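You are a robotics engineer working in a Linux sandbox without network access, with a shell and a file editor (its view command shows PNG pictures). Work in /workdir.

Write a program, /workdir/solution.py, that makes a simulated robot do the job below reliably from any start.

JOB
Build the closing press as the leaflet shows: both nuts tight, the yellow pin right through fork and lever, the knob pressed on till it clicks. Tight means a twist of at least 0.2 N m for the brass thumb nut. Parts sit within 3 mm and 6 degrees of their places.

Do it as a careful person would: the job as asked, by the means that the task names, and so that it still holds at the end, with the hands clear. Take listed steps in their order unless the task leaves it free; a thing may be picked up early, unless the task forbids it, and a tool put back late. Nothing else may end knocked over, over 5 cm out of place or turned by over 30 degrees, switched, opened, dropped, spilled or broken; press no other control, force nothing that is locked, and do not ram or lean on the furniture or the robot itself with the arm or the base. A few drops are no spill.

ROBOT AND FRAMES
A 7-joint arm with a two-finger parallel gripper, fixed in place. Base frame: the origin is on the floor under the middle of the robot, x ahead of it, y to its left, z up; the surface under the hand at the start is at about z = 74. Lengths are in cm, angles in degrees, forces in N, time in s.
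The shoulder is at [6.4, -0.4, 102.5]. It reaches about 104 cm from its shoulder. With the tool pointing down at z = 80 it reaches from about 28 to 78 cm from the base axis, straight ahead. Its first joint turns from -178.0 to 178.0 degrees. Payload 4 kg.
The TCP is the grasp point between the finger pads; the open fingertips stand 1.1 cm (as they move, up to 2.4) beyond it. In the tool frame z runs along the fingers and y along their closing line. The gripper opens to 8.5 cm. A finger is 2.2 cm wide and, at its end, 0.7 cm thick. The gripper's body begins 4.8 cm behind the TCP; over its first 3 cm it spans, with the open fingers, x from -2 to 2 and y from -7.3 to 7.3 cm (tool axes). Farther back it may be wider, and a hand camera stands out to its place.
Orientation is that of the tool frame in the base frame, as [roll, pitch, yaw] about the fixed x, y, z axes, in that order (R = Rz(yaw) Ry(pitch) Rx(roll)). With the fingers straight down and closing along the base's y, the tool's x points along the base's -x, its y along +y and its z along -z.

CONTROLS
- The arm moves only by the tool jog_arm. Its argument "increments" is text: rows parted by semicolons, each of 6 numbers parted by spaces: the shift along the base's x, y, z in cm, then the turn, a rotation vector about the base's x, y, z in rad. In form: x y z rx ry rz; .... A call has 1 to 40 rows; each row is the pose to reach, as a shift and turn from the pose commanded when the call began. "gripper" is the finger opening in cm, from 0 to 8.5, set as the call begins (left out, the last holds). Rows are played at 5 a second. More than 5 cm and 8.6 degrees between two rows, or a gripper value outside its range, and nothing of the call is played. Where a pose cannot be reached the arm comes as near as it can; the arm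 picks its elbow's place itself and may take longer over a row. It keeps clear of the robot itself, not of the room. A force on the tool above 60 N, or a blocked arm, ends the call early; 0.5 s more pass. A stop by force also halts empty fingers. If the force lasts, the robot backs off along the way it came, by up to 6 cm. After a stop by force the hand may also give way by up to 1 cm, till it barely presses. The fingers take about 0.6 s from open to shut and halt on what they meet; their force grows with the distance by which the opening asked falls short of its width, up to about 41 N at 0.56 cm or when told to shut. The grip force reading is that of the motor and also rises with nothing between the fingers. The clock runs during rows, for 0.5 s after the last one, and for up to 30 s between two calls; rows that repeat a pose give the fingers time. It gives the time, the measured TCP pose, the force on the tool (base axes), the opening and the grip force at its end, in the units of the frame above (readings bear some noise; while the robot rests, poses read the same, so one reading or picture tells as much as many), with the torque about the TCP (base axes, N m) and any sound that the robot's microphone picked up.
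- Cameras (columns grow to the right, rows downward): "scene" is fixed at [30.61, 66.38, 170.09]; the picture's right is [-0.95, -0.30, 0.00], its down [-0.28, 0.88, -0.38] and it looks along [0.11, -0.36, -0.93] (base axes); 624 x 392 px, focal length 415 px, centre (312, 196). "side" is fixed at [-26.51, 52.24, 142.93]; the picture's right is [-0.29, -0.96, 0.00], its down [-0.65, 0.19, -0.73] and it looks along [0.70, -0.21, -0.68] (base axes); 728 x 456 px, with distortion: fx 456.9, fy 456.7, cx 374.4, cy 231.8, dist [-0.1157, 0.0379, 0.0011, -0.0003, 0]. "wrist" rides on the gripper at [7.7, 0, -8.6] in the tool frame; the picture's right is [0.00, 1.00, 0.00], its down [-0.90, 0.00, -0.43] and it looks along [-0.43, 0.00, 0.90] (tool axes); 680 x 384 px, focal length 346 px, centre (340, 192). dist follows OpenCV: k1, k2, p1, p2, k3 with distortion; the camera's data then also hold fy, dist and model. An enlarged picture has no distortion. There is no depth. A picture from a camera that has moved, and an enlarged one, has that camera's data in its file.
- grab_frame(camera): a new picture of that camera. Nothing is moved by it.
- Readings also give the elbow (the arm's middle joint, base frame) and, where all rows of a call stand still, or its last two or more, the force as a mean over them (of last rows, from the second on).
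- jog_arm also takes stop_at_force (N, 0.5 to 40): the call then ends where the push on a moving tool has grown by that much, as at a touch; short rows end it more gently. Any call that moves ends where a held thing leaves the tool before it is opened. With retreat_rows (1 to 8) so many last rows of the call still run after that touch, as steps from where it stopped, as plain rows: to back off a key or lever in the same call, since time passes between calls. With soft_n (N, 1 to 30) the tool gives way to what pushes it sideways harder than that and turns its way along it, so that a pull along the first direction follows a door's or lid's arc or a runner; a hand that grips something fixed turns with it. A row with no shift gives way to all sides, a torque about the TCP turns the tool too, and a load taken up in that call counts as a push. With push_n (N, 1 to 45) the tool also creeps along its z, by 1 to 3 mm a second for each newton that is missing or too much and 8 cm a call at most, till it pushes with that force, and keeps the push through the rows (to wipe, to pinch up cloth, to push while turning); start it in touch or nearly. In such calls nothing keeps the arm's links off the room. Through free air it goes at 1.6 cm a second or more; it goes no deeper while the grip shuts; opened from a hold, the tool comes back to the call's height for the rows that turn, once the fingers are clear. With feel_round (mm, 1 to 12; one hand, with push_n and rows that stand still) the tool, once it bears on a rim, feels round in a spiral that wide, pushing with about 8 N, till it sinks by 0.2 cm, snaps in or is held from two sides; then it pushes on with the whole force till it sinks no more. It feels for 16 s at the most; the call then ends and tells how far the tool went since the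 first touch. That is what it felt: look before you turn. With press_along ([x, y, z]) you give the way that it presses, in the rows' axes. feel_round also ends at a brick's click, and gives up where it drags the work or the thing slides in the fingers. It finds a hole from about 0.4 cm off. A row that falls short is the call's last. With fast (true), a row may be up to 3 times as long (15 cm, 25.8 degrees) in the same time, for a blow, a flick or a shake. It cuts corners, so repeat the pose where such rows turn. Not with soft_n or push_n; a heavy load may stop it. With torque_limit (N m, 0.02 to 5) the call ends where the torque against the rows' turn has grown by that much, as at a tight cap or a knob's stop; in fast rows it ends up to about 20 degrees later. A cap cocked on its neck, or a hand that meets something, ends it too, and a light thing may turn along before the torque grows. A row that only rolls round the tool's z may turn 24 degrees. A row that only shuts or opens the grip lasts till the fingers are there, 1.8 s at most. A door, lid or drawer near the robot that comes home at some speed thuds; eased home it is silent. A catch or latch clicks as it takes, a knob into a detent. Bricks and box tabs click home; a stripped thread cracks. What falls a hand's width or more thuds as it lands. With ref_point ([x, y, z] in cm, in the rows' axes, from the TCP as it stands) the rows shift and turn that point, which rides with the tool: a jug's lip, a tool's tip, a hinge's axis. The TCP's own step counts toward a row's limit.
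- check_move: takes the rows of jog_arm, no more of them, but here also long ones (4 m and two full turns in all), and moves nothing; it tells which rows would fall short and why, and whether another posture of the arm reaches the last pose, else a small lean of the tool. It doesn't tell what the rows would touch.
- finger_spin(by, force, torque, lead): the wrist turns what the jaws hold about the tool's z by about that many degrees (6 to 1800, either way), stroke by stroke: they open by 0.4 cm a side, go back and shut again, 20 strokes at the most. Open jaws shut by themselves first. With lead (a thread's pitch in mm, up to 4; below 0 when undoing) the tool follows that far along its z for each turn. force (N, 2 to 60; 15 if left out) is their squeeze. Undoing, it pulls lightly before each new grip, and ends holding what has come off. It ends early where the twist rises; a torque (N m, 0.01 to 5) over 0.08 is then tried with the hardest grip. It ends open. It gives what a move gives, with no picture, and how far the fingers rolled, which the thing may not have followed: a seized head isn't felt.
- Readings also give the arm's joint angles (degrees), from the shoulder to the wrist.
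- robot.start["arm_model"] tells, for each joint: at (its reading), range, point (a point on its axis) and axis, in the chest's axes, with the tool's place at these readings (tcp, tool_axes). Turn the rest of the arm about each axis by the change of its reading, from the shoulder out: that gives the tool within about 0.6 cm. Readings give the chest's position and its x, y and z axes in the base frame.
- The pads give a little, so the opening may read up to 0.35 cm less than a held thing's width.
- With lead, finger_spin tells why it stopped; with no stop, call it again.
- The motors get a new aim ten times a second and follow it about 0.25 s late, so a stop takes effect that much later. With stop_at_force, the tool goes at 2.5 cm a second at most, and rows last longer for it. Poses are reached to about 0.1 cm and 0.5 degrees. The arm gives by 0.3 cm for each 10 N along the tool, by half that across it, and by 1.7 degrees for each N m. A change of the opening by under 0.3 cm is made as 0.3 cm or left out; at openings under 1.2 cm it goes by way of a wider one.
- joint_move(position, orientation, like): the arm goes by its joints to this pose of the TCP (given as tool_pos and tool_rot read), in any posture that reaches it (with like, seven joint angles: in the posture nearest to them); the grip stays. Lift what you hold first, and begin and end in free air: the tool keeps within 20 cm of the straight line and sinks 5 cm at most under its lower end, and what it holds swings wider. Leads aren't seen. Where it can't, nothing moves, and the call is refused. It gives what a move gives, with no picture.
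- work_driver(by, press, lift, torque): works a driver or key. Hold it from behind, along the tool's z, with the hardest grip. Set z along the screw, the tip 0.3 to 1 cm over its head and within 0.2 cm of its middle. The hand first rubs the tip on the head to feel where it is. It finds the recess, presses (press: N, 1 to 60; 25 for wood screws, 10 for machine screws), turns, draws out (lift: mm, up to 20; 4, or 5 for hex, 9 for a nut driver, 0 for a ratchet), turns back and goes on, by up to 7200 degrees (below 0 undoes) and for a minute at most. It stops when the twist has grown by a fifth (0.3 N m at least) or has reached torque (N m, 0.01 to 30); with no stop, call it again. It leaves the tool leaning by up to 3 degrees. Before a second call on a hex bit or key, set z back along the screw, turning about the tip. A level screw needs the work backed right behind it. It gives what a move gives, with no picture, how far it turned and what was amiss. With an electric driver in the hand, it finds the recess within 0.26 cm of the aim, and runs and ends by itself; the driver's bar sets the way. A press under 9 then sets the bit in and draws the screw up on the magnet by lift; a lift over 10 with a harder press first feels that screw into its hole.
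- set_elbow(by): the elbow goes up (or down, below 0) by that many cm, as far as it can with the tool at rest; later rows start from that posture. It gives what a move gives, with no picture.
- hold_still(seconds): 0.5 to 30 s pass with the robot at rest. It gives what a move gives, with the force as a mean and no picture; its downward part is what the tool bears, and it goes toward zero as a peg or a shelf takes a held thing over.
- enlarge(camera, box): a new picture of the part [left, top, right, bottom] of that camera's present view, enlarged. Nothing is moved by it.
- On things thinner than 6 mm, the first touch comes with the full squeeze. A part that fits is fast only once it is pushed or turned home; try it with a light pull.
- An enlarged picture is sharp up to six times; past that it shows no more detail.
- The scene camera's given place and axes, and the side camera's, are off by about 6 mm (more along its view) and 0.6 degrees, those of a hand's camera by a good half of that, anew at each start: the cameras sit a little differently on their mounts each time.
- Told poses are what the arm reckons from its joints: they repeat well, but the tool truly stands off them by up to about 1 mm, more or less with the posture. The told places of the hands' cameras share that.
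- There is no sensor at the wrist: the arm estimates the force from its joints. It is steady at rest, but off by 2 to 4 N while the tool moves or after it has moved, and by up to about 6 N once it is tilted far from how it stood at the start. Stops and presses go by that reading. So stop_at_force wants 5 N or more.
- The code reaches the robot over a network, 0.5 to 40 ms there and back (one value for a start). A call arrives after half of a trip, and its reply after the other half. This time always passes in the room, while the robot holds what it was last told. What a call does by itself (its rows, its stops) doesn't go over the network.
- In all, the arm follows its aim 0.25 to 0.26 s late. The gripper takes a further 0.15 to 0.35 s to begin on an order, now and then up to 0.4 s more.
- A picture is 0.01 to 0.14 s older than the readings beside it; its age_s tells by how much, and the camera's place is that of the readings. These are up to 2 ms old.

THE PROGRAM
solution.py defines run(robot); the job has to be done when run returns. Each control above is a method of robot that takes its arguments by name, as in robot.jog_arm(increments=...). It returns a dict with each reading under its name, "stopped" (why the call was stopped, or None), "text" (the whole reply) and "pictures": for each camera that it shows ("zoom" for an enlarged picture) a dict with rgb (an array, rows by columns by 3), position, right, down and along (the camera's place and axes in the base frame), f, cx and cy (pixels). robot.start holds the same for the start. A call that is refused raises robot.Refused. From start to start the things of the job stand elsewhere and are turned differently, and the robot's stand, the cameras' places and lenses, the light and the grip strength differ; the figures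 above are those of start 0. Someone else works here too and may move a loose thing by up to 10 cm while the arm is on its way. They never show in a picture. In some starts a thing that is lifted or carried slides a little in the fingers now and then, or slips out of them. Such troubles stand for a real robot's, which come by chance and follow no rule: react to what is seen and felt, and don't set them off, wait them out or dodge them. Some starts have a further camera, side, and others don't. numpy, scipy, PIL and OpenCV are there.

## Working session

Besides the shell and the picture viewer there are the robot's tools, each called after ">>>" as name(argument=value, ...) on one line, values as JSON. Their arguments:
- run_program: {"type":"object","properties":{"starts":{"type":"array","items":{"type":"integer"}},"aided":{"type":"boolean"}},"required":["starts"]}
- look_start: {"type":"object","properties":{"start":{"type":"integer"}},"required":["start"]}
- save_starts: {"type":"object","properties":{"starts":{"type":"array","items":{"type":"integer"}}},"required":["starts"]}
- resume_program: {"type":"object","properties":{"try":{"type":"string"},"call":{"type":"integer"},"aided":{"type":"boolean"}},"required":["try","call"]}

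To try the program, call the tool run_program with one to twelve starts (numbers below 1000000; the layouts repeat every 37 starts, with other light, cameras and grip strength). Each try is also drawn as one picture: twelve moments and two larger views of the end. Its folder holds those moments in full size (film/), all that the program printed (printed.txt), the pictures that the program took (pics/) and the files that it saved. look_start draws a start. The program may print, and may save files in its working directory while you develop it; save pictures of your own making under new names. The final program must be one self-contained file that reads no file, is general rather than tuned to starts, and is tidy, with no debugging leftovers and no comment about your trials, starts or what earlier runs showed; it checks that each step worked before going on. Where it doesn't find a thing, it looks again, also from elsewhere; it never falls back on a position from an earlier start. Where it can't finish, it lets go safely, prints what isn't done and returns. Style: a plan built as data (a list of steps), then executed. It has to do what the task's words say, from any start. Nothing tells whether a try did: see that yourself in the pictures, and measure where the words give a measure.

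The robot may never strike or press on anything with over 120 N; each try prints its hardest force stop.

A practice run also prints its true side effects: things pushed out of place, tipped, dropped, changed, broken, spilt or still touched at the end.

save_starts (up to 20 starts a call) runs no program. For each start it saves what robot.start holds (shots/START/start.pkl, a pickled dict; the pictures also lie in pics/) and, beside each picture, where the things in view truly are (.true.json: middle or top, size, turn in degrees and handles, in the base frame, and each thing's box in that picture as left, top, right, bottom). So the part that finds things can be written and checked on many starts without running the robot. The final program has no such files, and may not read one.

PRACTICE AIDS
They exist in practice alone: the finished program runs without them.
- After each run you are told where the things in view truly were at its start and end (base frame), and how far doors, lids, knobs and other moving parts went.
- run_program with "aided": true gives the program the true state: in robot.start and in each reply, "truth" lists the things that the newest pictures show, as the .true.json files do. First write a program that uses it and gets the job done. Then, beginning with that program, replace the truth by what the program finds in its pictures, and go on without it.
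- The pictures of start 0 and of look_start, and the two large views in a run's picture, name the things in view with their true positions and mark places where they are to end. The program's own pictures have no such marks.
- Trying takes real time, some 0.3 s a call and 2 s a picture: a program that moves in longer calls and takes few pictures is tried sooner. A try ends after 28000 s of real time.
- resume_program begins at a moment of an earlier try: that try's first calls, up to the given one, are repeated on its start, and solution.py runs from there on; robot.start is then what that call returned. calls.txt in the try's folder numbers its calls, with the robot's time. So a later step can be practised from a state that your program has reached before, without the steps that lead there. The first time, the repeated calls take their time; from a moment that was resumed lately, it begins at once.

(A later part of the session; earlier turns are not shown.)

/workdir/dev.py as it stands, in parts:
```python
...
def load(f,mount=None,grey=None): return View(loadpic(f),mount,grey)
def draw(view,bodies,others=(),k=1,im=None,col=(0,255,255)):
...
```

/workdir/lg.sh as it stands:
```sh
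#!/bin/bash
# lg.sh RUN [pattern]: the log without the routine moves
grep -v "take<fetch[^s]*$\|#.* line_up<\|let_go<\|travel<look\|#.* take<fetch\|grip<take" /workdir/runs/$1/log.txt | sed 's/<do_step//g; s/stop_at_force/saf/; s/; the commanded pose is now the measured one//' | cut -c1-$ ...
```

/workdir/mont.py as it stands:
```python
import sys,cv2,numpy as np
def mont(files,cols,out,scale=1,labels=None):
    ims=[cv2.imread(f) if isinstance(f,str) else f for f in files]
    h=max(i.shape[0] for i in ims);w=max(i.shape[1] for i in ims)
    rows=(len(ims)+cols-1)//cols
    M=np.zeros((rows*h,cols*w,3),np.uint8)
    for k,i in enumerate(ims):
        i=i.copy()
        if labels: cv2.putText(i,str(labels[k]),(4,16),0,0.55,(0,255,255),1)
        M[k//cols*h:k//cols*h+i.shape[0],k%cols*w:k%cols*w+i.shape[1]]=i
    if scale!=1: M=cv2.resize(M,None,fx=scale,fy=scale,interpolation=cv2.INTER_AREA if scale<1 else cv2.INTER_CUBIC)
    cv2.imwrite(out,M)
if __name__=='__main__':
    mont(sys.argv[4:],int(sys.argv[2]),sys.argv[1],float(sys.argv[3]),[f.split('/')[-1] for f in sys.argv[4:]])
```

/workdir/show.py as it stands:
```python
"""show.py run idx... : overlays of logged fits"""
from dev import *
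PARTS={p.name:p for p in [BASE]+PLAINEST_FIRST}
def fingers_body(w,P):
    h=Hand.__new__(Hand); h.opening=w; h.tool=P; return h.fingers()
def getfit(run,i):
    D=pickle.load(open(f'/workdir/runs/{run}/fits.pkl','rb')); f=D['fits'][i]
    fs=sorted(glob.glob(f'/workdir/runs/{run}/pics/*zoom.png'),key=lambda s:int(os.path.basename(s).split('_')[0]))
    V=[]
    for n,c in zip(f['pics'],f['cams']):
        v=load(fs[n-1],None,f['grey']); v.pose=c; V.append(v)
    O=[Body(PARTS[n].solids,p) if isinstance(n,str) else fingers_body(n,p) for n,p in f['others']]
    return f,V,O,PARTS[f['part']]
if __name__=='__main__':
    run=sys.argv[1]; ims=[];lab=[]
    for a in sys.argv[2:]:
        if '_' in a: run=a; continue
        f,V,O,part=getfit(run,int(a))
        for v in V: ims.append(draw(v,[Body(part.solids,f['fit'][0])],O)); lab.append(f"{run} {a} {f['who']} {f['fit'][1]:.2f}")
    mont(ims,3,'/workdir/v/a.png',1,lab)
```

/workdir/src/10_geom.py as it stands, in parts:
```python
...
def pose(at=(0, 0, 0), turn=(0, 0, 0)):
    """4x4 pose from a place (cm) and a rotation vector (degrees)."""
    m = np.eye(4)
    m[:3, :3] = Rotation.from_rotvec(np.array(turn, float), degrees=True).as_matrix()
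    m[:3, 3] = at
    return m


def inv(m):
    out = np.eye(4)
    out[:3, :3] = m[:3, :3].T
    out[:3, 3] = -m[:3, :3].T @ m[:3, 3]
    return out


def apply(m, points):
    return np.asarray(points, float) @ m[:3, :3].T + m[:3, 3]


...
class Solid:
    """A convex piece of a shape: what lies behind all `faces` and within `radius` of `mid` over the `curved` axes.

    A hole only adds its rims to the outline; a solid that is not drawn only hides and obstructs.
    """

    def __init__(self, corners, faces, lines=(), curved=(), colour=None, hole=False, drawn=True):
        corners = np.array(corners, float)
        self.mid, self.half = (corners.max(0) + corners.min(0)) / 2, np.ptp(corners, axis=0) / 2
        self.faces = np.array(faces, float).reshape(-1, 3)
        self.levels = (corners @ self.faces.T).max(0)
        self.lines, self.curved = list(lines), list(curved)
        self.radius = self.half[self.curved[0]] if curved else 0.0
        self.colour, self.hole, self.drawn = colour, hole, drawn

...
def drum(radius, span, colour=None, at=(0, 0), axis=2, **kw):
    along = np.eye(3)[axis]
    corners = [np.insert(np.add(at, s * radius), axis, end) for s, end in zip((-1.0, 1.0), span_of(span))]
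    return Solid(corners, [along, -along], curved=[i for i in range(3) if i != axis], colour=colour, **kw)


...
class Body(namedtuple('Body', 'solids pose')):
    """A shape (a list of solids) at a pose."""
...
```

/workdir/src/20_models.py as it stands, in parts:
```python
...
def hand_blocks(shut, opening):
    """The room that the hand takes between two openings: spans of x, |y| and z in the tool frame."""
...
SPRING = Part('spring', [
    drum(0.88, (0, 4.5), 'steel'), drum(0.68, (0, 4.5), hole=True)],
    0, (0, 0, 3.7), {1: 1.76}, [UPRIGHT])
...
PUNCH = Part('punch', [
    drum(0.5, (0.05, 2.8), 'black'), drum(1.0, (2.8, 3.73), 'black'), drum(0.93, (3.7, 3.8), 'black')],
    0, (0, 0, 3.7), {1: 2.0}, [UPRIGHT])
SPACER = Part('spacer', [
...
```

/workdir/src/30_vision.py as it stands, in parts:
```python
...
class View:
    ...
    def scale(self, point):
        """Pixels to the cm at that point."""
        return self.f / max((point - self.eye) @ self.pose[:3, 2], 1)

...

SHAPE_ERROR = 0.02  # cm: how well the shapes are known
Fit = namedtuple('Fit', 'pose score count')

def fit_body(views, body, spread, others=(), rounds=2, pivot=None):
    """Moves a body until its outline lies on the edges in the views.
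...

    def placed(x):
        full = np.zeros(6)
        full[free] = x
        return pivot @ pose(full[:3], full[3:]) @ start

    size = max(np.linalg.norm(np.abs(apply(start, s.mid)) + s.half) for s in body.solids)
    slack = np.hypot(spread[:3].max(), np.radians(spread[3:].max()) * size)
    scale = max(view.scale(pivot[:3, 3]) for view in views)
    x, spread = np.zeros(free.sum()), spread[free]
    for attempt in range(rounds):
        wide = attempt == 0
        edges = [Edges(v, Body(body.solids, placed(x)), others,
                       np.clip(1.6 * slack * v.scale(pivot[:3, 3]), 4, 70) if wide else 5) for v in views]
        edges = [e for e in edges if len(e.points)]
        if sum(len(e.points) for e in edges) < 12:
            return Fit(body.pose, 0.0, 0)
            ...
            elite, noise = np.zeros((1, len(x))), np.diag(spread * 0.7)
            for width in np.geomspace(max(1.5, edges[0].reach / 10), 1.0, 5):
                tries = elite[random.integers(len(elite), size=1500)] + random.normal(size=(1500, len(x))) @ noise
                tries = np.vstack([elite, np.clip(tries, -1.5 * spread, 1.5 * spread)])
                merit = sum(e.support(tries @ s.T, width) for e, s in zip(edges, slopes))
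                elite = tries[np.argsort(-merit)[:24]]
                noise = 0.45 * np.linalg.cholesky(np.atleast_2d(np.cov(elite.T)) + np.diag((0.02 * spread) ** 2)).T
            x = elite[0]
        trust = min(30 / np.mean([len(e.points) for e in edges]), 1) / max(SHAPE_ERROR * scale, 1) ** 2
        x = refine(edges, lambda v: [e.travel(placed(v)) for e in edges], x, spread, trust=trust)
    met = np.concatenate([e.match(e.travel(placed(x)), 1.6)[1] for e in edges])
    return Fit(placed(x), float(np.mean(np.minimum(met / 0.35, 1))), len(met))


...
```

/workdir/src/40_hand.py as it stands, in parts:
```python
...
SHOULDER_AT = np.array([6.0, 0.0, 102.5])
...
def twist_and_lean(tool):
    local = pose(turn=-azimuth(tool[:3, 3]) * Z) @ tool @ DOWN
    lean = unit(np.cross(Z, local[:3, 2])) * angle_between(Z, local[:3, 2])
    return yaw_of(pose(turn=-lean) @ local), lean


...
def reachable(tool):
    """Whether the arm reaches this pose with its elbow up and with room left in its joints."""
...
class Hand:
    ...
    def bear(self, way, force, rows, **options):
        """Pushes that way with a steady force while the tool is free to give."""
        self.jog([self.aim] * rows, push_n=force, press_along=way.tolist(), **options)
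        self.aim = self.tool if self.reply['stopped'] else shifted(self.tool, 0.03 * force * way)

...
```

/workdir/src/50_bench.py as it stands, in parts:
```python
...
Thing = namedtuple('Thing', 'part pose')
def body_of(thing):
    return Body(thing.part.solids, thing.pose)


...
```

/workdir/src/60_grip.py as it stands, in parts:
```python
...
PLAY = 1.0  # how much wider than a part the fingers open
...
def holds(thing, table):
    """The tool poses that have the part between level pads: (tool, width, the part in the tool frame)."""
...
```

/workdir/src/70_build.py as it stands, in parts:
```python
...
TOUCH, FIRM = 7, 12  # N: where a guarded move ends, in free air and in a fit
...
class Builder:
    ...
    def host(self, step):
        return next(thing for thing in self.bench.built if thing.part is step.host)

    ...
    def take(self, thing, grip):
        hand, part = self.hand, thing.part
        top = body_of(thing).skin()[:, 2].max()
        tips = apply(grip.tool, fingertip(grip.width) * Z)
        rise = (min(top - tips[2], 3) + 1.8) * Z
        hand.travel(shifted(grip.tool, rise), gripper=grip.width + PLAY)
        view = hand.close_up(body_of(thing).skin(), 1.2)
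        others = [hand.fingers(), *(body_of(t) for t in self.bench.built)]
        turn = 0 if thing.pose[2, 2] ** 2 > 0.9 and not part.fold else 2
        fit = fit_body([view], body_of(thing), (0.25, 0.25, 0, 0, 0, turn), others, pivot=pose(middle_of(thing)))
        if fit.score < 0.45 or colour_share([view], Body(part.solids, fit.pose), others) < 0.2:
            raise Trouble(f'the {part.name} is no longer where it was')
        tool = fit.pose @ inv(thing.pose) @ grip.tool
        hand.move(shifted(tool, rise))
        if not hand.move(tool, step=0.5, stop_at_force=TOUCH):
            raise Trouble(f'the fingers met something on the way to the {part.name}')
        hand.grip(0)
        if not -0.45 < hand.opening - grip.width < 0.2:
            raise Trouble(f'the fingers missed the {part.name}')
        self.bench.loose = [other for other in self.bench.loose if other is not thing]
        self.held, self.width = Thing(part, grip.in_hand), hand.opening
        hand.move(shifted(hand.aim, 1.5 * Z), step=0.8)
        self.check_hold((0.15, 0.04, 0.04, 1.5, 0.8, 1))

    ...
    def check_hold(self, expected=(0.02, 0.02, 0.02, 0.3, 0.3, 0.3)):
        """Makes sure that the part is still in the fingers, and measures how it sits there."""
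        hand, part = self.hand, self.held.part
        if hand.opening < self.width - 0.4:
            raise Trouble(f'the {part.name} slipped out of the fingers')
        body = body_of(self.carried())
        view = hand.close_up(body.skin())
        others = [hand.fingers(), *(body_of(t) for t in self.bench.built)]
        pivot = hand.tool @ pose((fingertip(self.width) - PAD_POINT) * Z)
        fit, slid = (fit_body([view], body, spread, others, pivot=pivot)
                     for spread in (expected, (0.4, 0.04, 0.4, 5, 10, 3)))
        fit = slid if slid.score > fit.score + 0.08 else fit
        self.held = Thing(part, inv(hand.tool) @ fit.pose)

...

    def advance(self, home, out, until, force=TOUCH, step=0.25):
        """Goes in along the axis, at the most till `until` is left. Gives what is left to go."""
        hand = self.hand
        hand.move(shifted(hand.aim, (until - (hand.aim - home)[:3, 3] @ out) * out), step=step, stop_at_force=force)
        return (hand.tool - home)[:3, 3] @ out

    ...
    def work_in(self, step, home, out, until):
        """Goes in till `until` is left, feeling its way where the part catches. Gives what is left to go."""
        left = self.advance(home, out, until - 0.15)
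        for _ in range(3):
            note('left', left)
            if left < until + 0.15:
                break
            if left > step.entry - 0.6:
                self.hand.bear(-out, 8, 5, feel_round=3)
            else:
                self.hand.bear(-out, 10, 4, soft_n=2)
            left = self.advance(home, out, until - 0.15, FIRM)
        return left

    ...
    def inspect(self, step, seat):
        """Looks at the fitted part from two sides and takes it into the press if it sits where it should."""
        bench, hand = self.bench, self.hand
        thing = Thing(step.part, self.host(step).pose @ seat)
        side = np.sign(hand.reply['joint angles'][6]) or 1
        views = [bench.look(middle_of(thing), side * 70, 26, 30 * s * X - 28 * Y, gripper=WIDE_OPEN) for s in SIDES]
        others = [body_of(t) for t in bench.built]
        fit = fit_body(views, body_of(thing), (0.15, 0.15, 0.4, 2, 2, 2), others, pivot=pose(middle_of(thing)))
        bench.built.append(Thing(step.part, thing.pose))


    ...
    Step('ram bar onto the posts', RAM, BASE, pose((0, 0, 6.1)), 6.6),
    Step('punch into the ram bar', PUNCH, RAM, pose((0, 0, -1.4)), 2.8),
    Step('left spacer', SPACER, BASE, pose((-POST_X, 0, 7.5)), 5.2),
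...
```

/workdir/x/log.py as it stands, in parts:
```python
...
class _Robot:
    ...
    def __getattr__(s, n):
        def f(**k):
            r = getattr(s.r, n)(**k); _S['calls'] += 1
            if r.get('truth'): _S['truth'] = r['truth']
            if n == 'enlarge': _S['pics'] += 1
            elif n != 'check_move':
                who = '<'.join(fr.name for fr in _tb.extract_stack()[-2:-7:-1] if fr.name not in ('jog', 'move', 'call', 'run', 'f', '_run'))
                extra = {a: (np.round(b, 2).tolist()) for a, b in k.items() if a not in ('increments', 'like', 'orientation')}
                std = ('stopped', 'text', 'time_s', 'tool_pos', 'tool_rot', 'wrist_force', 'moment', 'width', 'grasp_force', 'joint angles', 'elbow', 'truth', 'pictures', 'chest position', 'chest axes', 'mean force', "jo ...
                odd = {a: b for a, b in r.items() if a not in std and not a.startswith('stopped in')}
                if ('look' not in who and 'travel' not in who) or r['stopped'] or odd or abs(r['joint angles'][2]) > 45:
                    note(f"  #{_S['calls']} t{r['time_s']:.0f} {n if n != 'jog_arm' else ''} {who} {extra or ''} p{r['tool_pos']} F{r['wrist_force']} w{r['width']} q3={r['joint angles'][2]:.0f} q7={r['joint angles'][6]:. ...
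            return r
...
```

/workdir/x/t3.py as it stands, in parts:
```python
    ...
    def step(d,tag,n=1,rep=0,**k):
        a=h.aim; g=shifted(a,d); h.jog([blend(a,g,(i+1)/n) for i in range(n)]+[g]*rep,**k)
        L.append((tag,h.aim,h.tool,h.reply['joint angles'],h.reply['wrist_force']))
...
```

>>> run_program(starts=[7,0], aided=true)

```text
start 7: the program ran to its end; ended at 297 s after 183 calls; force stops 0; side effects: none; picture: runs/017_start7/film.png
truly, at the start (base frame, cm): brass die middle [40.7, 34.3, 75.1], turned -128.0 degrees; ram bar middle [23.6, 38.2, 74.7], turned 138.0 degrees; black punch middle [46.0, 61.9, 75.9], turned 89.0 degrees; blue bridge middle [53.2, 25.0, 76.5], turned -42.0 degrees; push rod middle [60.5, 44.3, 75.9], turned 8.0 degrees; steel lever middle [22.1, 48.9, 75.4], turned -132.0 degrees; yellow pivot pin middle [65.7, 33.7, 74.6], turned 174.0 degrees; return spring middle [32.4, 39.6, 76.2], turned 95.0 degrees; red spacer middle [30.3, 46.9, 75.0], turned -11.0 degrees; return spring middle [42.6, 65.9, 76.2], turned -6.0 degrees; red spacer middle [34.0, 32.9, 75.0], turned -131.0 degrees; black ball knob middle [28.3, 58.3, 75.3], turned -63.0 degrees; brass thumb nut middle [34.3, 61.9, 74.7], turned 163.0 degrees; brass thumb nut middle [38.5, 41.3, 74.7], turned -37.0 degrees
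truly, at the end (base frame, cm): brass die middle [46.3, 47.1, 75.9], turned -45.0 degrees; ram bar middle [46.3, 47.1, 80.8], turned 135.0 degrees; black punch middle [46.0, 61.9, 75.9], turned 89.0 degrees; blue bridge middle [53.2, 25.0, 76.5], turned -42.0 degrees; push rod middle [60.5, 44.3, 75.9], turned 8.0 degrees; steel lever middle [22.1, 48.9, 75.4], turned -132.0 degrees; yellow pivot pin middle [65.7, 33.7, 74.6], turned 174.0 degrees; return spring middle [42.4, 50.9, 77.8], turned 78.0 degrees; red spacer middle [30.3, 46.9, 75.0], turned -11.0 degrees; return spring middle [50.2, 43.2, 77.8], turned -21.0 degrees; red spacer middle [34.0, 32.9, 75.0], turned -131.0 degrees; black ball knob middle [28.3, 58.3, 75.3], turned -63.0 degrees; brass thumb nut middle [34.3, 61.9, 74.7], turned 163.0 degrees; brass thumb nut middle [38.5, 41.3, 74.7], turned -37.0 degrees; leaflet middle [67.9, 62.2, 87.3], turned -52.0 degrees; grey outlet spout middle [21.0, 70.2, 78.3], turned -45.0 degrees
Trouble gave up
real 115 cpu 23 pics 69

start 0: the program ran to its end; ended at 304 s after 185 calls; force stops 0; side effects: none; picture: runs/017_start0/film.png
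truly, at the start (base frame, cm): brass die middle [33.8, 35.0, 75.1], turned 61.0 degrees; ram bar middle [28.3, 57.6, 74.7], turned -45.0 degrees; black punch middle [47.1, 48.0, 75.9], turned 39.0 degrees; blue bridge middle [61.9, 23.2, 76.5], turned 46.0 degrees; push rod middle [44.6, 20.3, 75.9], turned 92.0 degrees; steel lever middle [10.0, 35.3, 75.4], turned -135.0 degrees; yellow pivot pin middle [44.8, 29.4, 74.6], turned 29.0 degrees; return spring middle [45.9, 42.5, 76.2], turned -8.0 degrees; red spacer middle [18.9, 41.8, 75.0], turned -44.0 degrees; return spring middle [52.6, 42.4, 76.2], turned 40.0 degrees; red spacer middle [10.0, 42.8, 75.0], turned 32.0 degrees; black ball knob middle [29.6, 27.4, 75.3], turned -114.0 degrees; brass thumb nut middle [15.9, 51.8, 74.7], turned 32.0 degrees; brass thumb nut middle [28.6, 39.2, 74.7], turned 34.0 degrees; pin rack middle [54.1, 29.3, 75.1], turned -45.0 degrees
truly, at the end (base frame, cm): brass die middle [39.2, 40.0, 75.9], turned 135.0 degrees; ram bar middle [39.3, 40.0, 80.8], turned -45.0 degrees; black punch middle [47.1, 48.0, 75.9], turned 39.0 degrees; blue bridge middle [61.9, 23.2, 76.5], turned 46.0 degrees; push rod middle [44.6, 20.3, 75.9], turned 92.0 degrees; steel lever middle [10.0, 35.3, 75.4], turned -135.0 degrees; yellow pivot pin middle [44.8, 29.4, 74.6], turned 29.0 degrees; return spring middle [43.1, 36.0, 77.8], turned 16.0 degrees; red spacer middle [18.9, 41.8, 75.0], turned -44.0 degrees; return spring middle [35.3, 43.8, 77.8], turned 30.0 degrees; red spacer middle [10.0, 42.8, 75.0], turned 32.0 degrees; black ball knob middle [29.6, 27.4, 75.3], turned -114.0 degrees; brass thumb nut middle [15.9, 51.8, 74.7], turned 32.0 degrees; brass thumb nut middle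 [28.6, 39.2, 74.7], turned 34.0 degrees; leaflet middle [61.9, 58.4, 87.3], turned -35.0 degrees; pin rack middle [54.1, 29.3, 75.1], turned -45.0 degrees
Trouble gave up
real 120 cpu 25 pics 68
```

```bash
cd /workdir && ./lg.sh 017_start0 170 | head -62 | tail -58; python3 - <<'E'
from dev import *
for run in ('017_start0','017_start7'):
    name,P,around=pickle.load(open(f'runs/{run}/nogrip.pkl','rb'))
    D=pickle.load(open(f'runs/{run}/fits.pkl','rb')); F=D['frame']
    print(run,apply(inv(F),P[:3,3]),'r',np.linalg.norm((P[:3,3]-SHOULDER_AT)[:2]))
    th=Thing(PUNCH,P); res=[]
    for tool,w,ih in holds(th,F[2,3]):
        if not reachable(tool): continue
        blocks=hand_blocks(w,w+PLAY); local=apply(inv(tool),around); local[:,1]=np.abs(local[:,1])
        inside=np.minimum(local-blocks[:,None,:,0],blocks[:,None,:,1]-local).min(2)
        k=np.unravel_index(inside.argmax(),inside.shape)
        res.append((inside.max(),k[0],apply(inv(F),around[k[1]]),np.hstack(twist_and_lean(tool))[:3].round()))
    for r in sorted(res,key=lambda r:r[0])[:4]: print(r)
E
```

```text
 fit1 examine die score 0.93 n458 d[ 0.07 -0.03 -0.1 ] r[ 0.  0. -1.] truth-fit [-0.14 -0.04  0.05] tilt 0 yaw 61.0
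 grip cost 57 pick [10. -1.  5.] place [85. -5.  0.] r 44.946 8302 cpu 0.125
 fit2 take die score 0.77 n442 d[-0.1 -0.   0. ] r[ 0.   0.  -0.1] truth-fit [-0.05 -0.04  0.05] tilt 0 yaw 61.0
 fit3 <genexpr> die score 0.79 n468 d[-0.03 -0.01 -0.  ] r[ 0.1 -0.1 -0.3] inhand err [ 0.04  0.03 -0.07] at [0.09 0.02 2.33] tilt 0
 fit4 <genexpr> die score 0.84 n468 d[-0.   -0.   -0.06] r[-0.1 -0.4 -0.6] inhand err [ 0.02  0.02 -0.02] at [0.09 0.02 2.33] tilt 0
 fit5 <genexpr> die score 0.62 n177 d[-0. -0.  0.] r[ 0. -0. -0.] inhand err [ 0.01 -0.07 -0.08] at [ 0.05 -0.09  2.32] tilt 0
 fit6 <genexpr> die score 0.71 n169 d[-0.07  0.01  0.06] r[ 0.4  2.4 -0.1] inhand err [ 0.03 -0.08 -0.14] at [ 0.05 -0.09  2.32] tilt 0
 fit7 sight_host base score 0.81 n271 d[-0.11 -0.    0.03] r[0. 0. 0.] 
  #61 t99  advance<work_in<slide_in {'saf': 7} p[39.06, 40.17, 78.31] F[2.7, 0.0, -0.3] w3.0 q3=-11 q7=64  
left -0.114
  #67 t111 set_elbow lift_elbow<look<inspect {'by': 10} p[40.98, 23.5, 97.13] F[2.0, -2.6, 1.3] w8.47 q3=-6 q7=144  {'out of reach, approached as far as the arm can': 'ro
 fit8 inspect die score 0.92 n230 d[-0.04 -0.03 -0.25] r[ 0.3 -0.3  0. ] truth-fit [-0.13  0.01  0.2 ] tilt 0 yaw 135.0
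DONE 0 call 68
STEP 1 left spring call 68
  #74 t121 set_elbow lift_elbow<look<examine<find {'by': 10} p[53.05, 42.17, 99.64] F[2.7, -1.0, -3.6] w8.47 q3=14 q7=-90  {'out of reach, approached as far as the arm ca
 fit9 examine spring score 0.74 n331 d[-0.01 -0.12  0.03] r[0. 0. 0.] truth-fit [-0.16 -0.02 -0.13] tilt 0 yaw 40.0
 grip cost 35 pick [ 3. -0. -0.] place [ 4. -0. -0.] r 63.133 10888 cpu 0.467
 fit10 take spring score 0.70 n376 d[0.01 0.12 0.  ] r[0. 0. 0.] truth-fit [-0.17 -0.14 -0.13] tilt 0 yaw 40.0
 fit11 <genexpr> spring score 0.57 n346 d[-0.18 -0.02 -0.01] r[ 0.1 -0.   0. ] inhand err [-0.03 -0.03  0.16] at [-0.21 -0.05  3.18] tilt 0
 fit12 <genexpr> spring score 0.60 n366 d[-0.15 -0.02  0.29] r[-0.3 -3.5 -0. ] inhand err [ 0.03 -0.04 -0.14] at [-0.21 -0.05  3.18] tilt 0
 fit13 <genexpr> spring score 0.55 n342 d[-0.  0. -0.] r[-0. -0. -0.] inhand err [-0.06  0.04  0.14] at [-0.24  0.01  3.16] tilt 0
 fit14 <genexpr> spring score 0.63 n366 d[-0.08  0.01  0.34] r[-0.4 -2.6 -0.1] inhand err [ 0.08  0.02 -0.2 ] at [-0.24  0.01  3.16] tilt 0
 fit15 sight_host base score 0.92 n537 d[-0.04  0.04  0.03] r[ 0.  0. -0.] 
  #88 t141  advance<work_in<slide_in {'saf': 7} p[35.55, 44.19, 88.93] F[1.1, -0.1, 0.7] w1.81 q3=-10 q7=-2 stopped in row 19: touch 
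left 7.632
  #89 t142  bear<work_in<slide_in {'push_n': 10, 'press_along': [-0.0, -0.0, -1.0], 'soft_n': 2} p[35.56, 44.18, 88.92] F[0.4, -0.7, 11.1] w1.81 q3=-10 q7=-2  
  #90 t144  advance<work_in<slide_in {'saf': 12} p[35.58, 44.2, 88.88] F[4.1, -1.4, -0.6] w1.67 q3=-11 q7=-2 stopped in row 5: touch 
left 7.582
  #91 t145  bear<work_in<slide_in {'push_n': 10, 'press_along': [-0.0, -0.0, -1.0], 'soft_n': 2} p[35.58, 44.17, 87.48] F[2.4, 1.3, 2.2] w1.67 q3=-10 q7=-2  
  #92 t149  advance<work_in<slide_in {'saf': 12} p[35.52, 44.09, 83.11] F[1.0, -3.2, 1.7] w1.67 q3=-10 q7=-2  
left 1.812
  #93 t151  bear<work_in<slide_in {'push_n': 10, 'press_along': [-0.0, -0.0, -1.0], 'soft_n': 2} p[35.53, 44.07, 81.97] F[1.0, -1.5, 0.5] w1.67 q3=-9 q7=-3  
  #94 t152  advance<work_in<slide_in {'saf': 12} p[35.47, 44.12, 83.08] F[0.4, -0.9, -0.3] w1.67 q3=-10 q7=-3  
  #100 t166 set_elbow lift_elbow<look<inspect {'by': 10} p[40.2, 27.25, 97.07] F[3.9, 0.0, 1.0] w8.51 q3=-16 q7=-1  {'out of reach, approached as far as the arm can': 'ro
 fit16 inspect spring score 0.78 n138 d[-0.06  0.05 -0.39] r[-0.2 -0.4  0. ] truth-fit [-0.11 -0.14  0.29] tilt 0 yaw 30.0
DONE 1 call 101
STEP 2 right spring call 101
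 fit17 examine spring score 0.90 n331 d[-0.04 -0.01 -0.03] r[0. 0. 0.] truth-fit [-0.1  -0.01 -0.07] tilt 0 yaw -8.0
 grip cost 36 pick [-17.  -0.   0.] place [ 1. -0. -0.] r 58.367 9931 cpu 0.417
 fit18 take spring score 0.78 n376 d[0.01 0.08 0.  ] r[0. 0. 0.] truth-fit [-0.11 -0.09 -0.07] tilt 0 yaw -8.0
 fit19 <genexpr> spring score 0.55 n375 d[ 0.   -0.01  0.  ] r[ 0.5 -0.1 -0. ] inhand err [-0.16 -0.01  0.08] at [-0.16 -0.03  3.11] tilt 0
 fit20 <genexpr> spring score 0.70 n367 d[-0.16 -0.01  0.25] r[-0.4 -4.2 -0. ] inhand err [ 0.1  -0.03 -0.16] at [-0.16 -0.03  3.11] tilt 0
 fit21 <genexpr> spring score 0.61 n374 d[-0.  0. -0.] r[-0. -0. -0.] inhand err [ 0.07 -0.04 -0.2 ] at [-0.19 -0.04  3.07] tilt 4
 fit22 <genexpr> spring score 0.70 n375 d[-0.13  0.    0.1 ] r[ 0.  -2.1 -0. ] inhand err [ 0.26 -0.04 -0.29] at [-0.19 -0.04  3.07] tilt 4
 fit23 sight_host base score 0.90 n489 d[-0.02  0.01 -0.  ] r[ 0.  0. -0.] 
  #120 t193  advance<work_in<slide_in {'saf': 7} p[43.33, 36.17, 92.04] F[1.1, -2.7, 2.0] w1.81 q3=2 q7=3 stopped in row 6: touch 
left 10.75
  #121 t204  bear<work_in<slide_in {'push_n': 8, 'press_along': [-0.0, -0.0, -1.0], 'feel_round': 3} p[43.14, 35.96, 84.02] F[3.3, 0.2, -1.3] w1.77 q3=0 q7=4  {'the tool 
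  #122 t206  advance<work_in<slide_in {'saf': 12} p[43.18, 35.97, 82.97] F[1.7, -0.2, 1.4] w1.77 q3=0 q7=4  
left 1.68
  #128 t218 set_elbow lift_elbow<look<inspect {'by': 10} p[43.33, 20.31, 97.03] F[3.3, -2.0, 1.8] w8.47 q3=-10 q7=142  {'out of reach, approached as far as the arm can': 
 fit24 inspect spring score 0.77 n144 d[-0.08 -0.05 -0.31] r[-0.4 -1.5  0. ] truth-fit [-0.08 -0.09  0.21] tilt 0 yaw 16.0
DONE 2 call 129
STEP 3 ram bar onto the posts call 129
  #135 t228 set_elbow lift_elbow<look<examine<find {'by': 10} p[28.69, 57.49, 98.21] F[2.8, 0.9, -1.7] w8.47 q3=26 q7=-85  {'out of reach, approached as far as the arm ca
 fit25 examine ram bar score 0.85 n1026 d[0.02 0.   0.08] r[0.  0.  0.2] truth-fit [-0.08 -0.07 -0.13] tilt 0 yaw -45.0
 grip cost 19 pick [67. -0. -0.] place [85. -0. -0.] r 61.863 8261 cpu 0.011
 fit26 take ram bar score 0.91 n381 d[-0.07 -0.03  0.  ] r[ 0.  0. -0.] truth-fit [-0.01 -0.05 -0.13] tilt 0 yaw -45.0
017_start0 [-0.092 11.151  0.01 ] r 63.22304082035132
(np.float64(-3.941749460220578), np.int64(5), array([-5.121,  0.126, 12.53 ]), array([ 11.,   2., -10.]))
(np.float64(-3.7795839021325683), np.int64(7), array([-1.692, 23.951, 11.9  ]), array([-19.,  -3.,  -9.]))
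(np.float64(-3.656038276077352), np.int64(6), array([-5.374,  0.379, 12.145]), array([ -4.,  -1., -10.]))
(np.float64(-3.601877397427366), np.int64(7), array([-5.121, -0.126, 10.22 ]), array([176.,   0.,  -0.]))
017_start7 [-10.752  10.258  -0.122] r 73.67550170924432
(np.float64(-3.675531821068097), np.int64(2), array([-6.752, 19.058,  3.9  ]), array([ 18.,   3., -10.]))
(np.float64(-3.6535561407438877), np.int64(6), array([-5.626,  0.379, 12.53 ]), array([  3.,   0., -10.]))
(np.float64(-3.6532441096665993), np.int64(1), array([-7.8 ,  4.51,  0.  ]), array([-73., -33., -10.]))
(np.float64(-3.6532441096665993), np.int64(1), array([-7.8 ,  4.51,  0.  ]), array([-73., -38., -12.]))
```

```bash
cd /workdir && cat > t_sh.py <<'E'
from show import *
ims=[]
for run,idx in (('017_start0',(10,11,19,21)),('016_start3',(9,15)),('017_start7',(12,14,20))):
    for i in idx:
        f,V,O,part=getfit(run,i)
        if part is not SPRING: print(run,i,f['part']); continue
        v=V[0]; im=(255*(v.rgb[:,:,::-1]/255.)**0.7).astype(np.uint8)
        im=draw(v,[Body(part.solids,f['fit'][0])],O,2,cv2.resize(im,None,fx=2,fy=2,interpolation=cv2.INTER_CUBIC))
        ims.append(im[:,480:880])
mont(ims,5,'v/a.png')
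E
python3 t_sh.py
```

```text
(no output)
```

View /workdir/v/a.png

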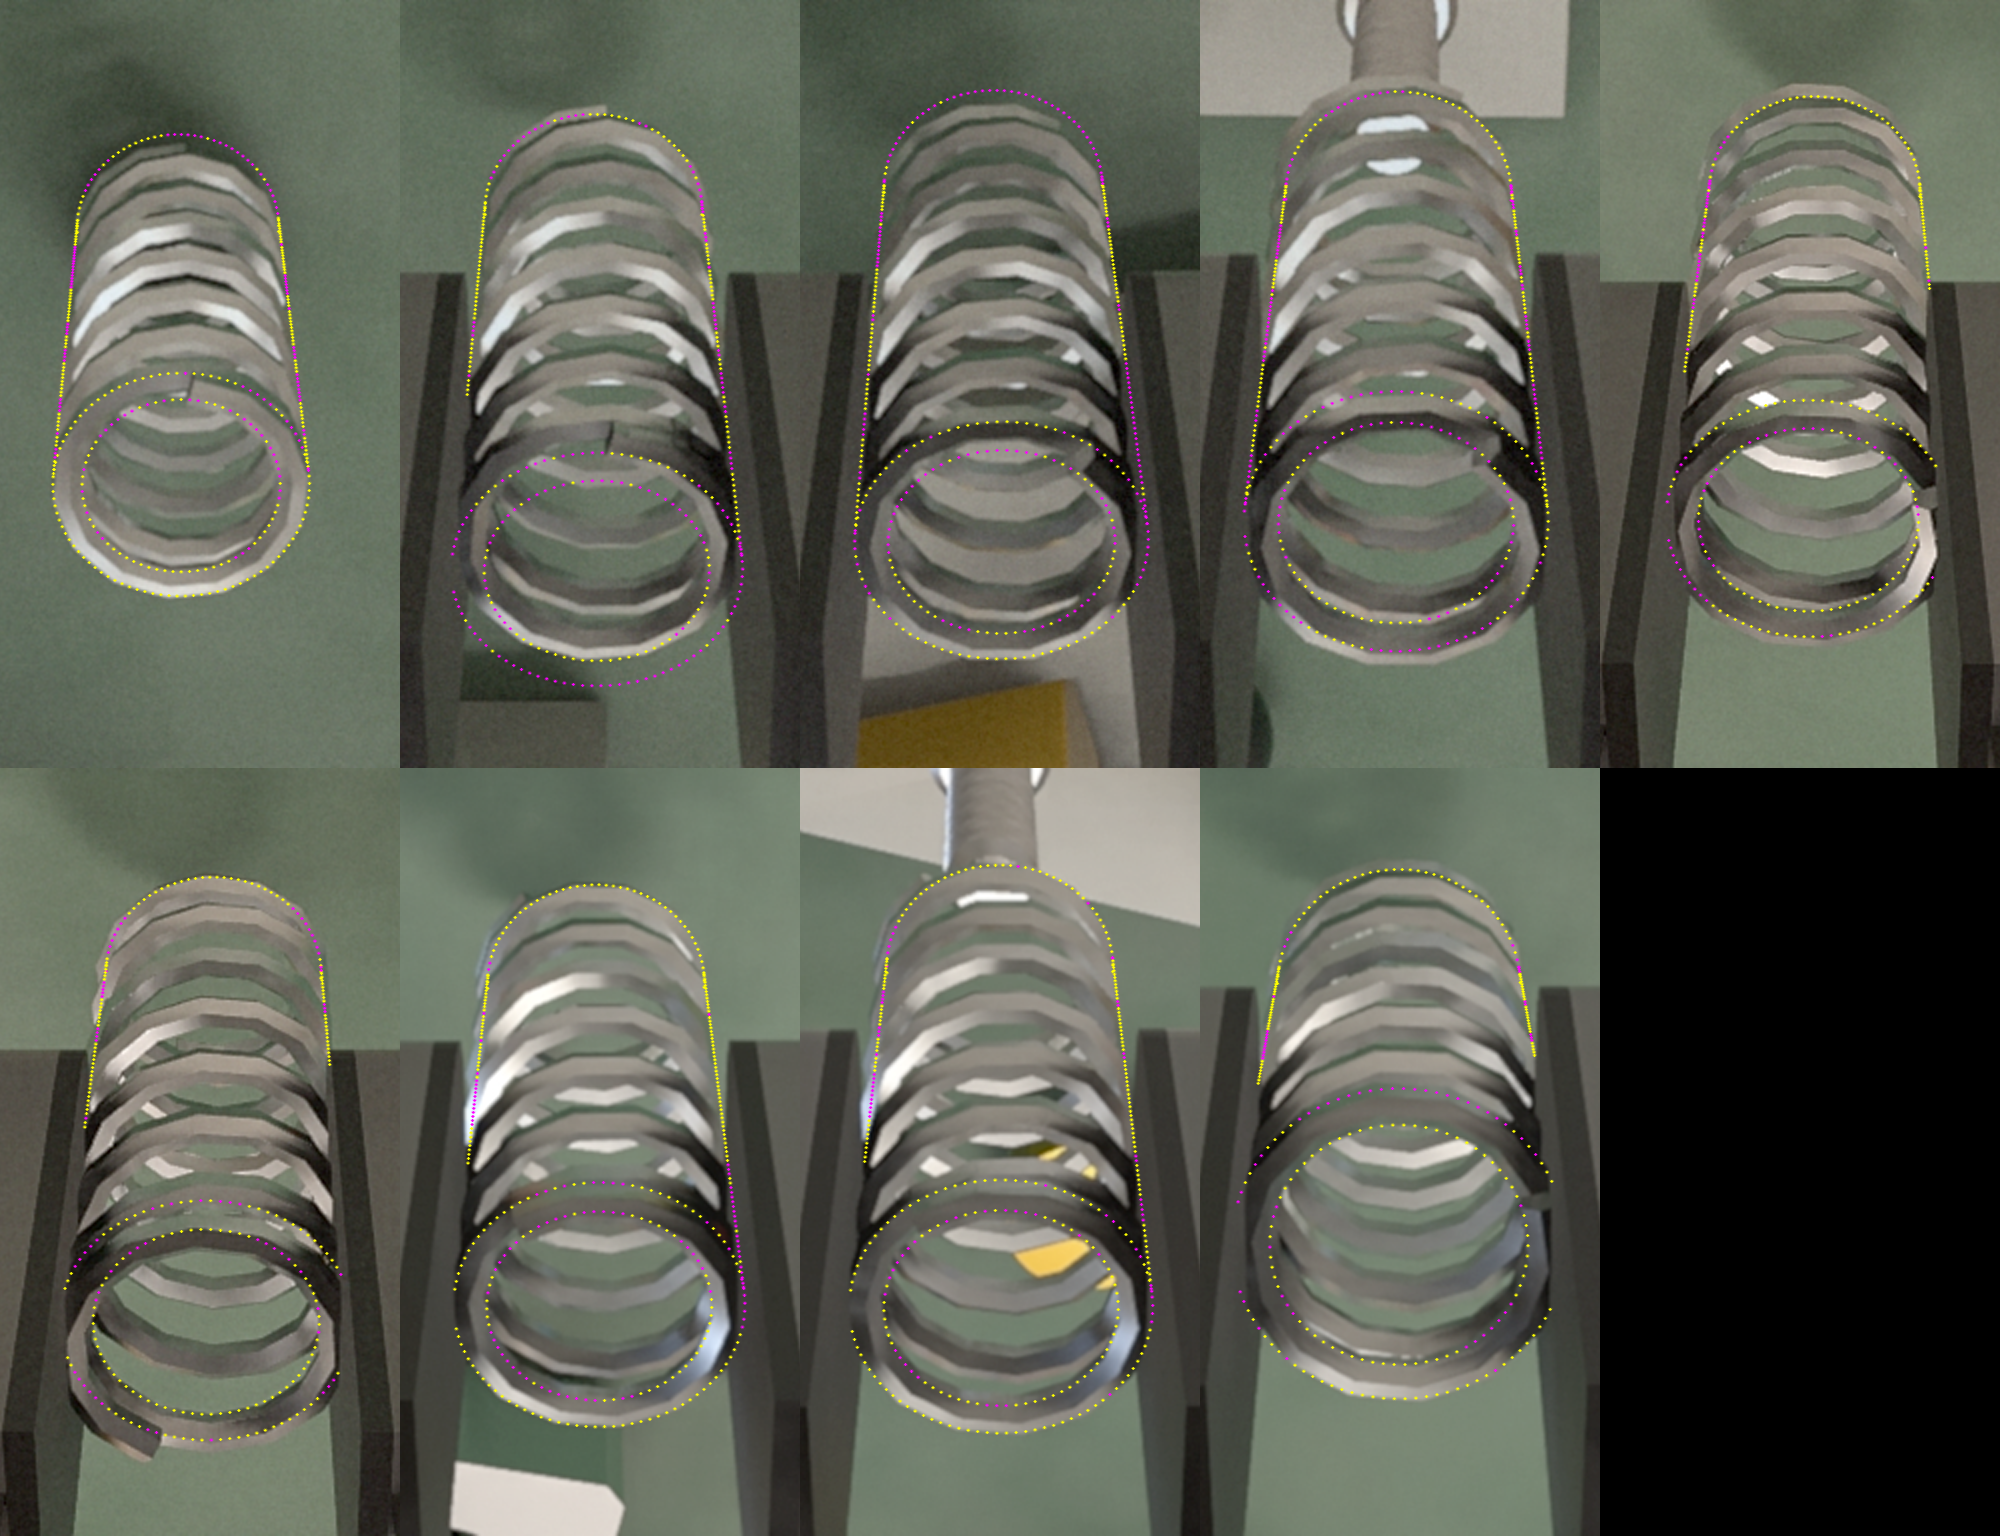

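```bash
cd /workdir && cat > sub.py <<'E'
def sub(f,a,b):
    f='/workdir/'+f; s=open(f).read(); assert s.count(a)==1,(f,s.count(a),a); open(f,'w').write(s.replace(a,b))
def cut(f,a,e,b=''):
    f='/workdir/'+f; s=open(f).read(); i=s.index(a); j=s.index(e,i+1) if e else len(s); open(f,'w').write(s[:i]+b+s[j:])
G,M,V,S,H,B,R,U,L=['src/10_geom.py','src/20_models.py','src/30_vision.py','src/35_spot.py','src/40_hand.py','src/50_bench.py','src/60_grip.py','src/70_build.py','x/log.py']
E
python3 - <<'E'
from sub import *
sub(M,"drum(0.88, (0, 4.5), 'steel'), drum(0.68, (0, 4.5), hole=True)]","drum(0.87, (0.25, 4.2), 'steel', error=0.12), drum(0.69, (0.25, 4.2), hole=True)]")
sub(M,"0, (0, 0, 3.7), {1: 2.0}","0, (0, 0, 3.55), {1: 2.0}")
sub(G,"hole=False, drawn=True):","hole=False, drawn=True, error=0.02):")
sub(G,"self.colour, self.hole, self.drawn = colour, hole, drawn","self.colour, self.hole, self.drawn, self.error = colour, hole, drawn, error")
sub(G,"a solid that is not drawn only hides and obstructs.\n","a solid that is not drawn only hides and obstructs.\n    `error` is how far (cm) the real edges may lie off.\n")
sub(V,"SHAPE_ERROR = 0.02  # cm: how well the shapes are known\n","")
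sub(V,"max(SHAPE_ERROR * scale, 1)","max(error, 1)")
sub(V,"scale = max(view.scale(pivot[:3, 3]) for view in views)","error = max(s.error for s in body.solids) * max(view.scale(pivot[:3, 3]) for view in views)")
cut(U,"            if left > step.entry - 0.6:","            left = self.advance(home, out, until - 0.15, FIRM)","            self.hand.bear(-out, 8, 5, feel_round=3)\n")
sub(U,"force=TOUCH, step=0.25","force=TOUCH, step=0.12")
sub(U,"pose((0, 0, -1.4)), 2.8)","pose((0, 0, -1.4)), 2.8, drop=0.3)")
sub(U,"(0.25, 0.25, 0, 0, 0, turn)","(0.15, 0.15, 0, 0, 0, turn)")
sub(U,"fit.score + 0.08","fit.score + 0.06 + max(s.error for s in part.solids)")
sub(U,'''        others = [body_of(t) for t in bench.built]
        fit = fit_body(views, body_of(thing), (0.15''','''        host, others = self.host(step), [body_of(t) for t in bench.built]
        for view in views:
            fit = fit_body([view], body_of(host), (0.2, 0.2, 0.2, 0, 0, 0.4),
                           [body_of(t) for t in (thing, *bench.built) if t is not host])
            view.pose = host.pose @ inv(fit.pose) @ view.pose
        fit = fit_body(views, body_of(thing), (0.15''')
sub(L,"if ('look' not in who and 'travel' not in who) or r['stopped'] or odd or abs(r['joint angles'][2]) > 45:","if ('look' not in who and 'travel' not in who) or r['stopped'] or r.get('heard') or abs(r['joint angles'][2]) > 60:")
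sub(L,"'press_along', ","") if False else None
sub(L,"if a not in ('increments', 'like', 'orientation')","if a not in ('increments', 'like', 'orientation', 'press_along')")
E
./build.sh x/log.py
```

```text
1329 solution.py
```

>>> run_program(starts=[7,0], aided=true)

```text
start 7: the program ran to its end; ended at 460 s after 264 calls; force stops 0; side effects: none; picture: runs/018_start7/film.png
truly, at the start (base frame, cm): brass die middle [40.7, 34.3, 75.1], turned -128.0 degrees; ram bar middle [23.6, 38.2, 74.7], turned 138.0 degrees; black punch middle [46.0, 61.9, 75.9], turned 89.0 degrees; blue bridge middle [53.2, 25.0, 76.5], turned -42.0 degrees; push rod middle [60.5, 44.3, 75.9], turned 8.0 degrees; steel lever middle [22.1, 48.9, 75.4], turned -132.0 degrees; yellow pivot pin middle [65.7, 33.7, 74.6], turned 174.0 degrees; return spring middle [32.4, 39.6, 76.2], turned 95.0 degrees; red spacer middle [30.3, 46.9, 75.0], turned -11.0 degrees; return spring middle [42.6, 65.9, 76.2], turned -6.0 degrees; red spacer middle [34.0, 32.9, 75.0], turned -131.0 degrees; black ball knob middle [28.3, 58.3, 75.3], turned -63.0 degrees; brass thumb nut middle [34.3, 61.9, 74.7], turned 163.0 degrees; brass thumb nut middle [38.5, 41.3, 74.7], turned -37.0 degrees
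truly, at the end (base frame, cm): brass die middle [46.3, 47.1, 75.9], turned -45.0 degrees; ram bar middle [46.3, 47.1, 80.8], turned 135.0 degrees; black punch middle [46.3, 47.1, 80.6], turned 77.0 degrees; blue bridge middle [47.5, 48.3, 86.1], turned -45.0 degrees; push rod middle [60.5, 44.3, 75.9], turned 8.0 degrees; steel lever middle [22.1, 48.9, 75.4], turned -132.0 degrees; yellow pivot pin middle [65.7, 33.7, 74.6], turned 174.0 degrees; return spring middle [50.2, 43.1, 77.8], turned 78.0 degrees; red spacer middle [42.4, 51.0, 82.5], turned -27.0 degrees; return spring middle [42.4, 50.9, 77.8], turned -9.0 degrees; red spacer middle [50.2, 43.2, 82.5], turned -132.0 degrees; black ball knob middle [28.3, 58.3, 75.3], turned -63.0 degrees; brass thumb nut middle [34.3, 61.9, 74.7], turned 163.0 degrees; brass thumb nut middle [38.5, 41.3, 74.7], turned -37.0 degrees; pin rack middle [61.2, 36.4, 75.1], turned -45.0 degrees; leaflet middle [67.9, 62.2, 87.3], turned -52.0 degrees
real 194 cpu 25 pics 93

start 0: the program ran to its end; ended at 689 s after 413 calls; force stops 0; side effects: none; picture: runs/018_start0/film.png
truly, at the start (base frame, cm): brass die middle [33.8, 35.0, 75.1], turned 61.0 degrees; ram bar middle [28.3, 57.6, 74.7], turned -45.0 degrees; black punch middle [47.1, 48.0, 75.9], turned 39.0 degrees; blue bridge middle [61.9, 23.2, 76.5], turned 46.0 degrees; push rod middle [44.6, 20.3, 75.9], turned 92.0 degrees; steel lever middle [10.0, 35.3, 75.4], turned -135.0 degrees; yellow pivot pin middle [44.8, 29.4, 74.6], turned 29.0 degrees; return spring middle [45.9, 42.5, 76.2], turned -8.0 degrees; red spacer middle [18.9, 41.8, 75.0], turned -44.0 degrees; return spring middle [52.6, 42.4, 76.2], turned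 40.0 degrees; red spacer middle [10.0, 42.8, 75.0], turned 32.0 degrees; black ball knob middle [29.6, 27.4, 75.3], turned -114.0 degrees; brass thumb nut middle [15.9, 51.8, 74.7], turned 32.0 degrees; brass thumb nut middle [28.6, 39.2, 74.7], turned 34.0 degrees; pin rack middle [54.1, 29.3, 75.1], turned -45.0 degrees
truly, at the end (base frame, cm): brass die middle [39.2, 40.0, 75.9], turned 135.0 degrees; ram bar middle [39.3, 40.0, 80.8], turned -45.0 degrees; black punch middle [39.3, 40.0, 80.6], turned 36.0 degrees; blue bridge middle [40.6, 41.2, 86.1], turned -45.0 degrees; push rod middle [44.6, 20.3, 75.9], turned 92.0 degrees; steel lever middle [10.0, 35.3, 75.4], turned -135.0 degrees; yellow pivot pin middle [44.8, 29.4, 74.6], turned 29.0 degrees; return spring middle [43.1, 36.1, 77.8], turned 11.0 degrees; red spacer middle [35.4, 43.9, 82.5], turned -73.0 degrees; return spring middle [35.4, 43.9, 77.8], turned 50.0 degrees; red spacer middle [43.2, 36.1, 82.5], turned -12.0 degrees; black ball knob middle [29.6, 27.4, 75.3], turned -114.0 degrees; brass thumb nut middle [15.9, 51.8, 74.7], turned 32.0 degrees; brass thumb nut middle [28.6, 39.2, 74.7], turned 34.0 degrees; grey outlet spout middle [13.9, 63.1, 78.3], turned -45.0 degrees; red catch cup middle [6.0, 55.5, 76.4], turned -45.0 degrees
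Trouble gave up
real 278 cpu 38 pics 162
```

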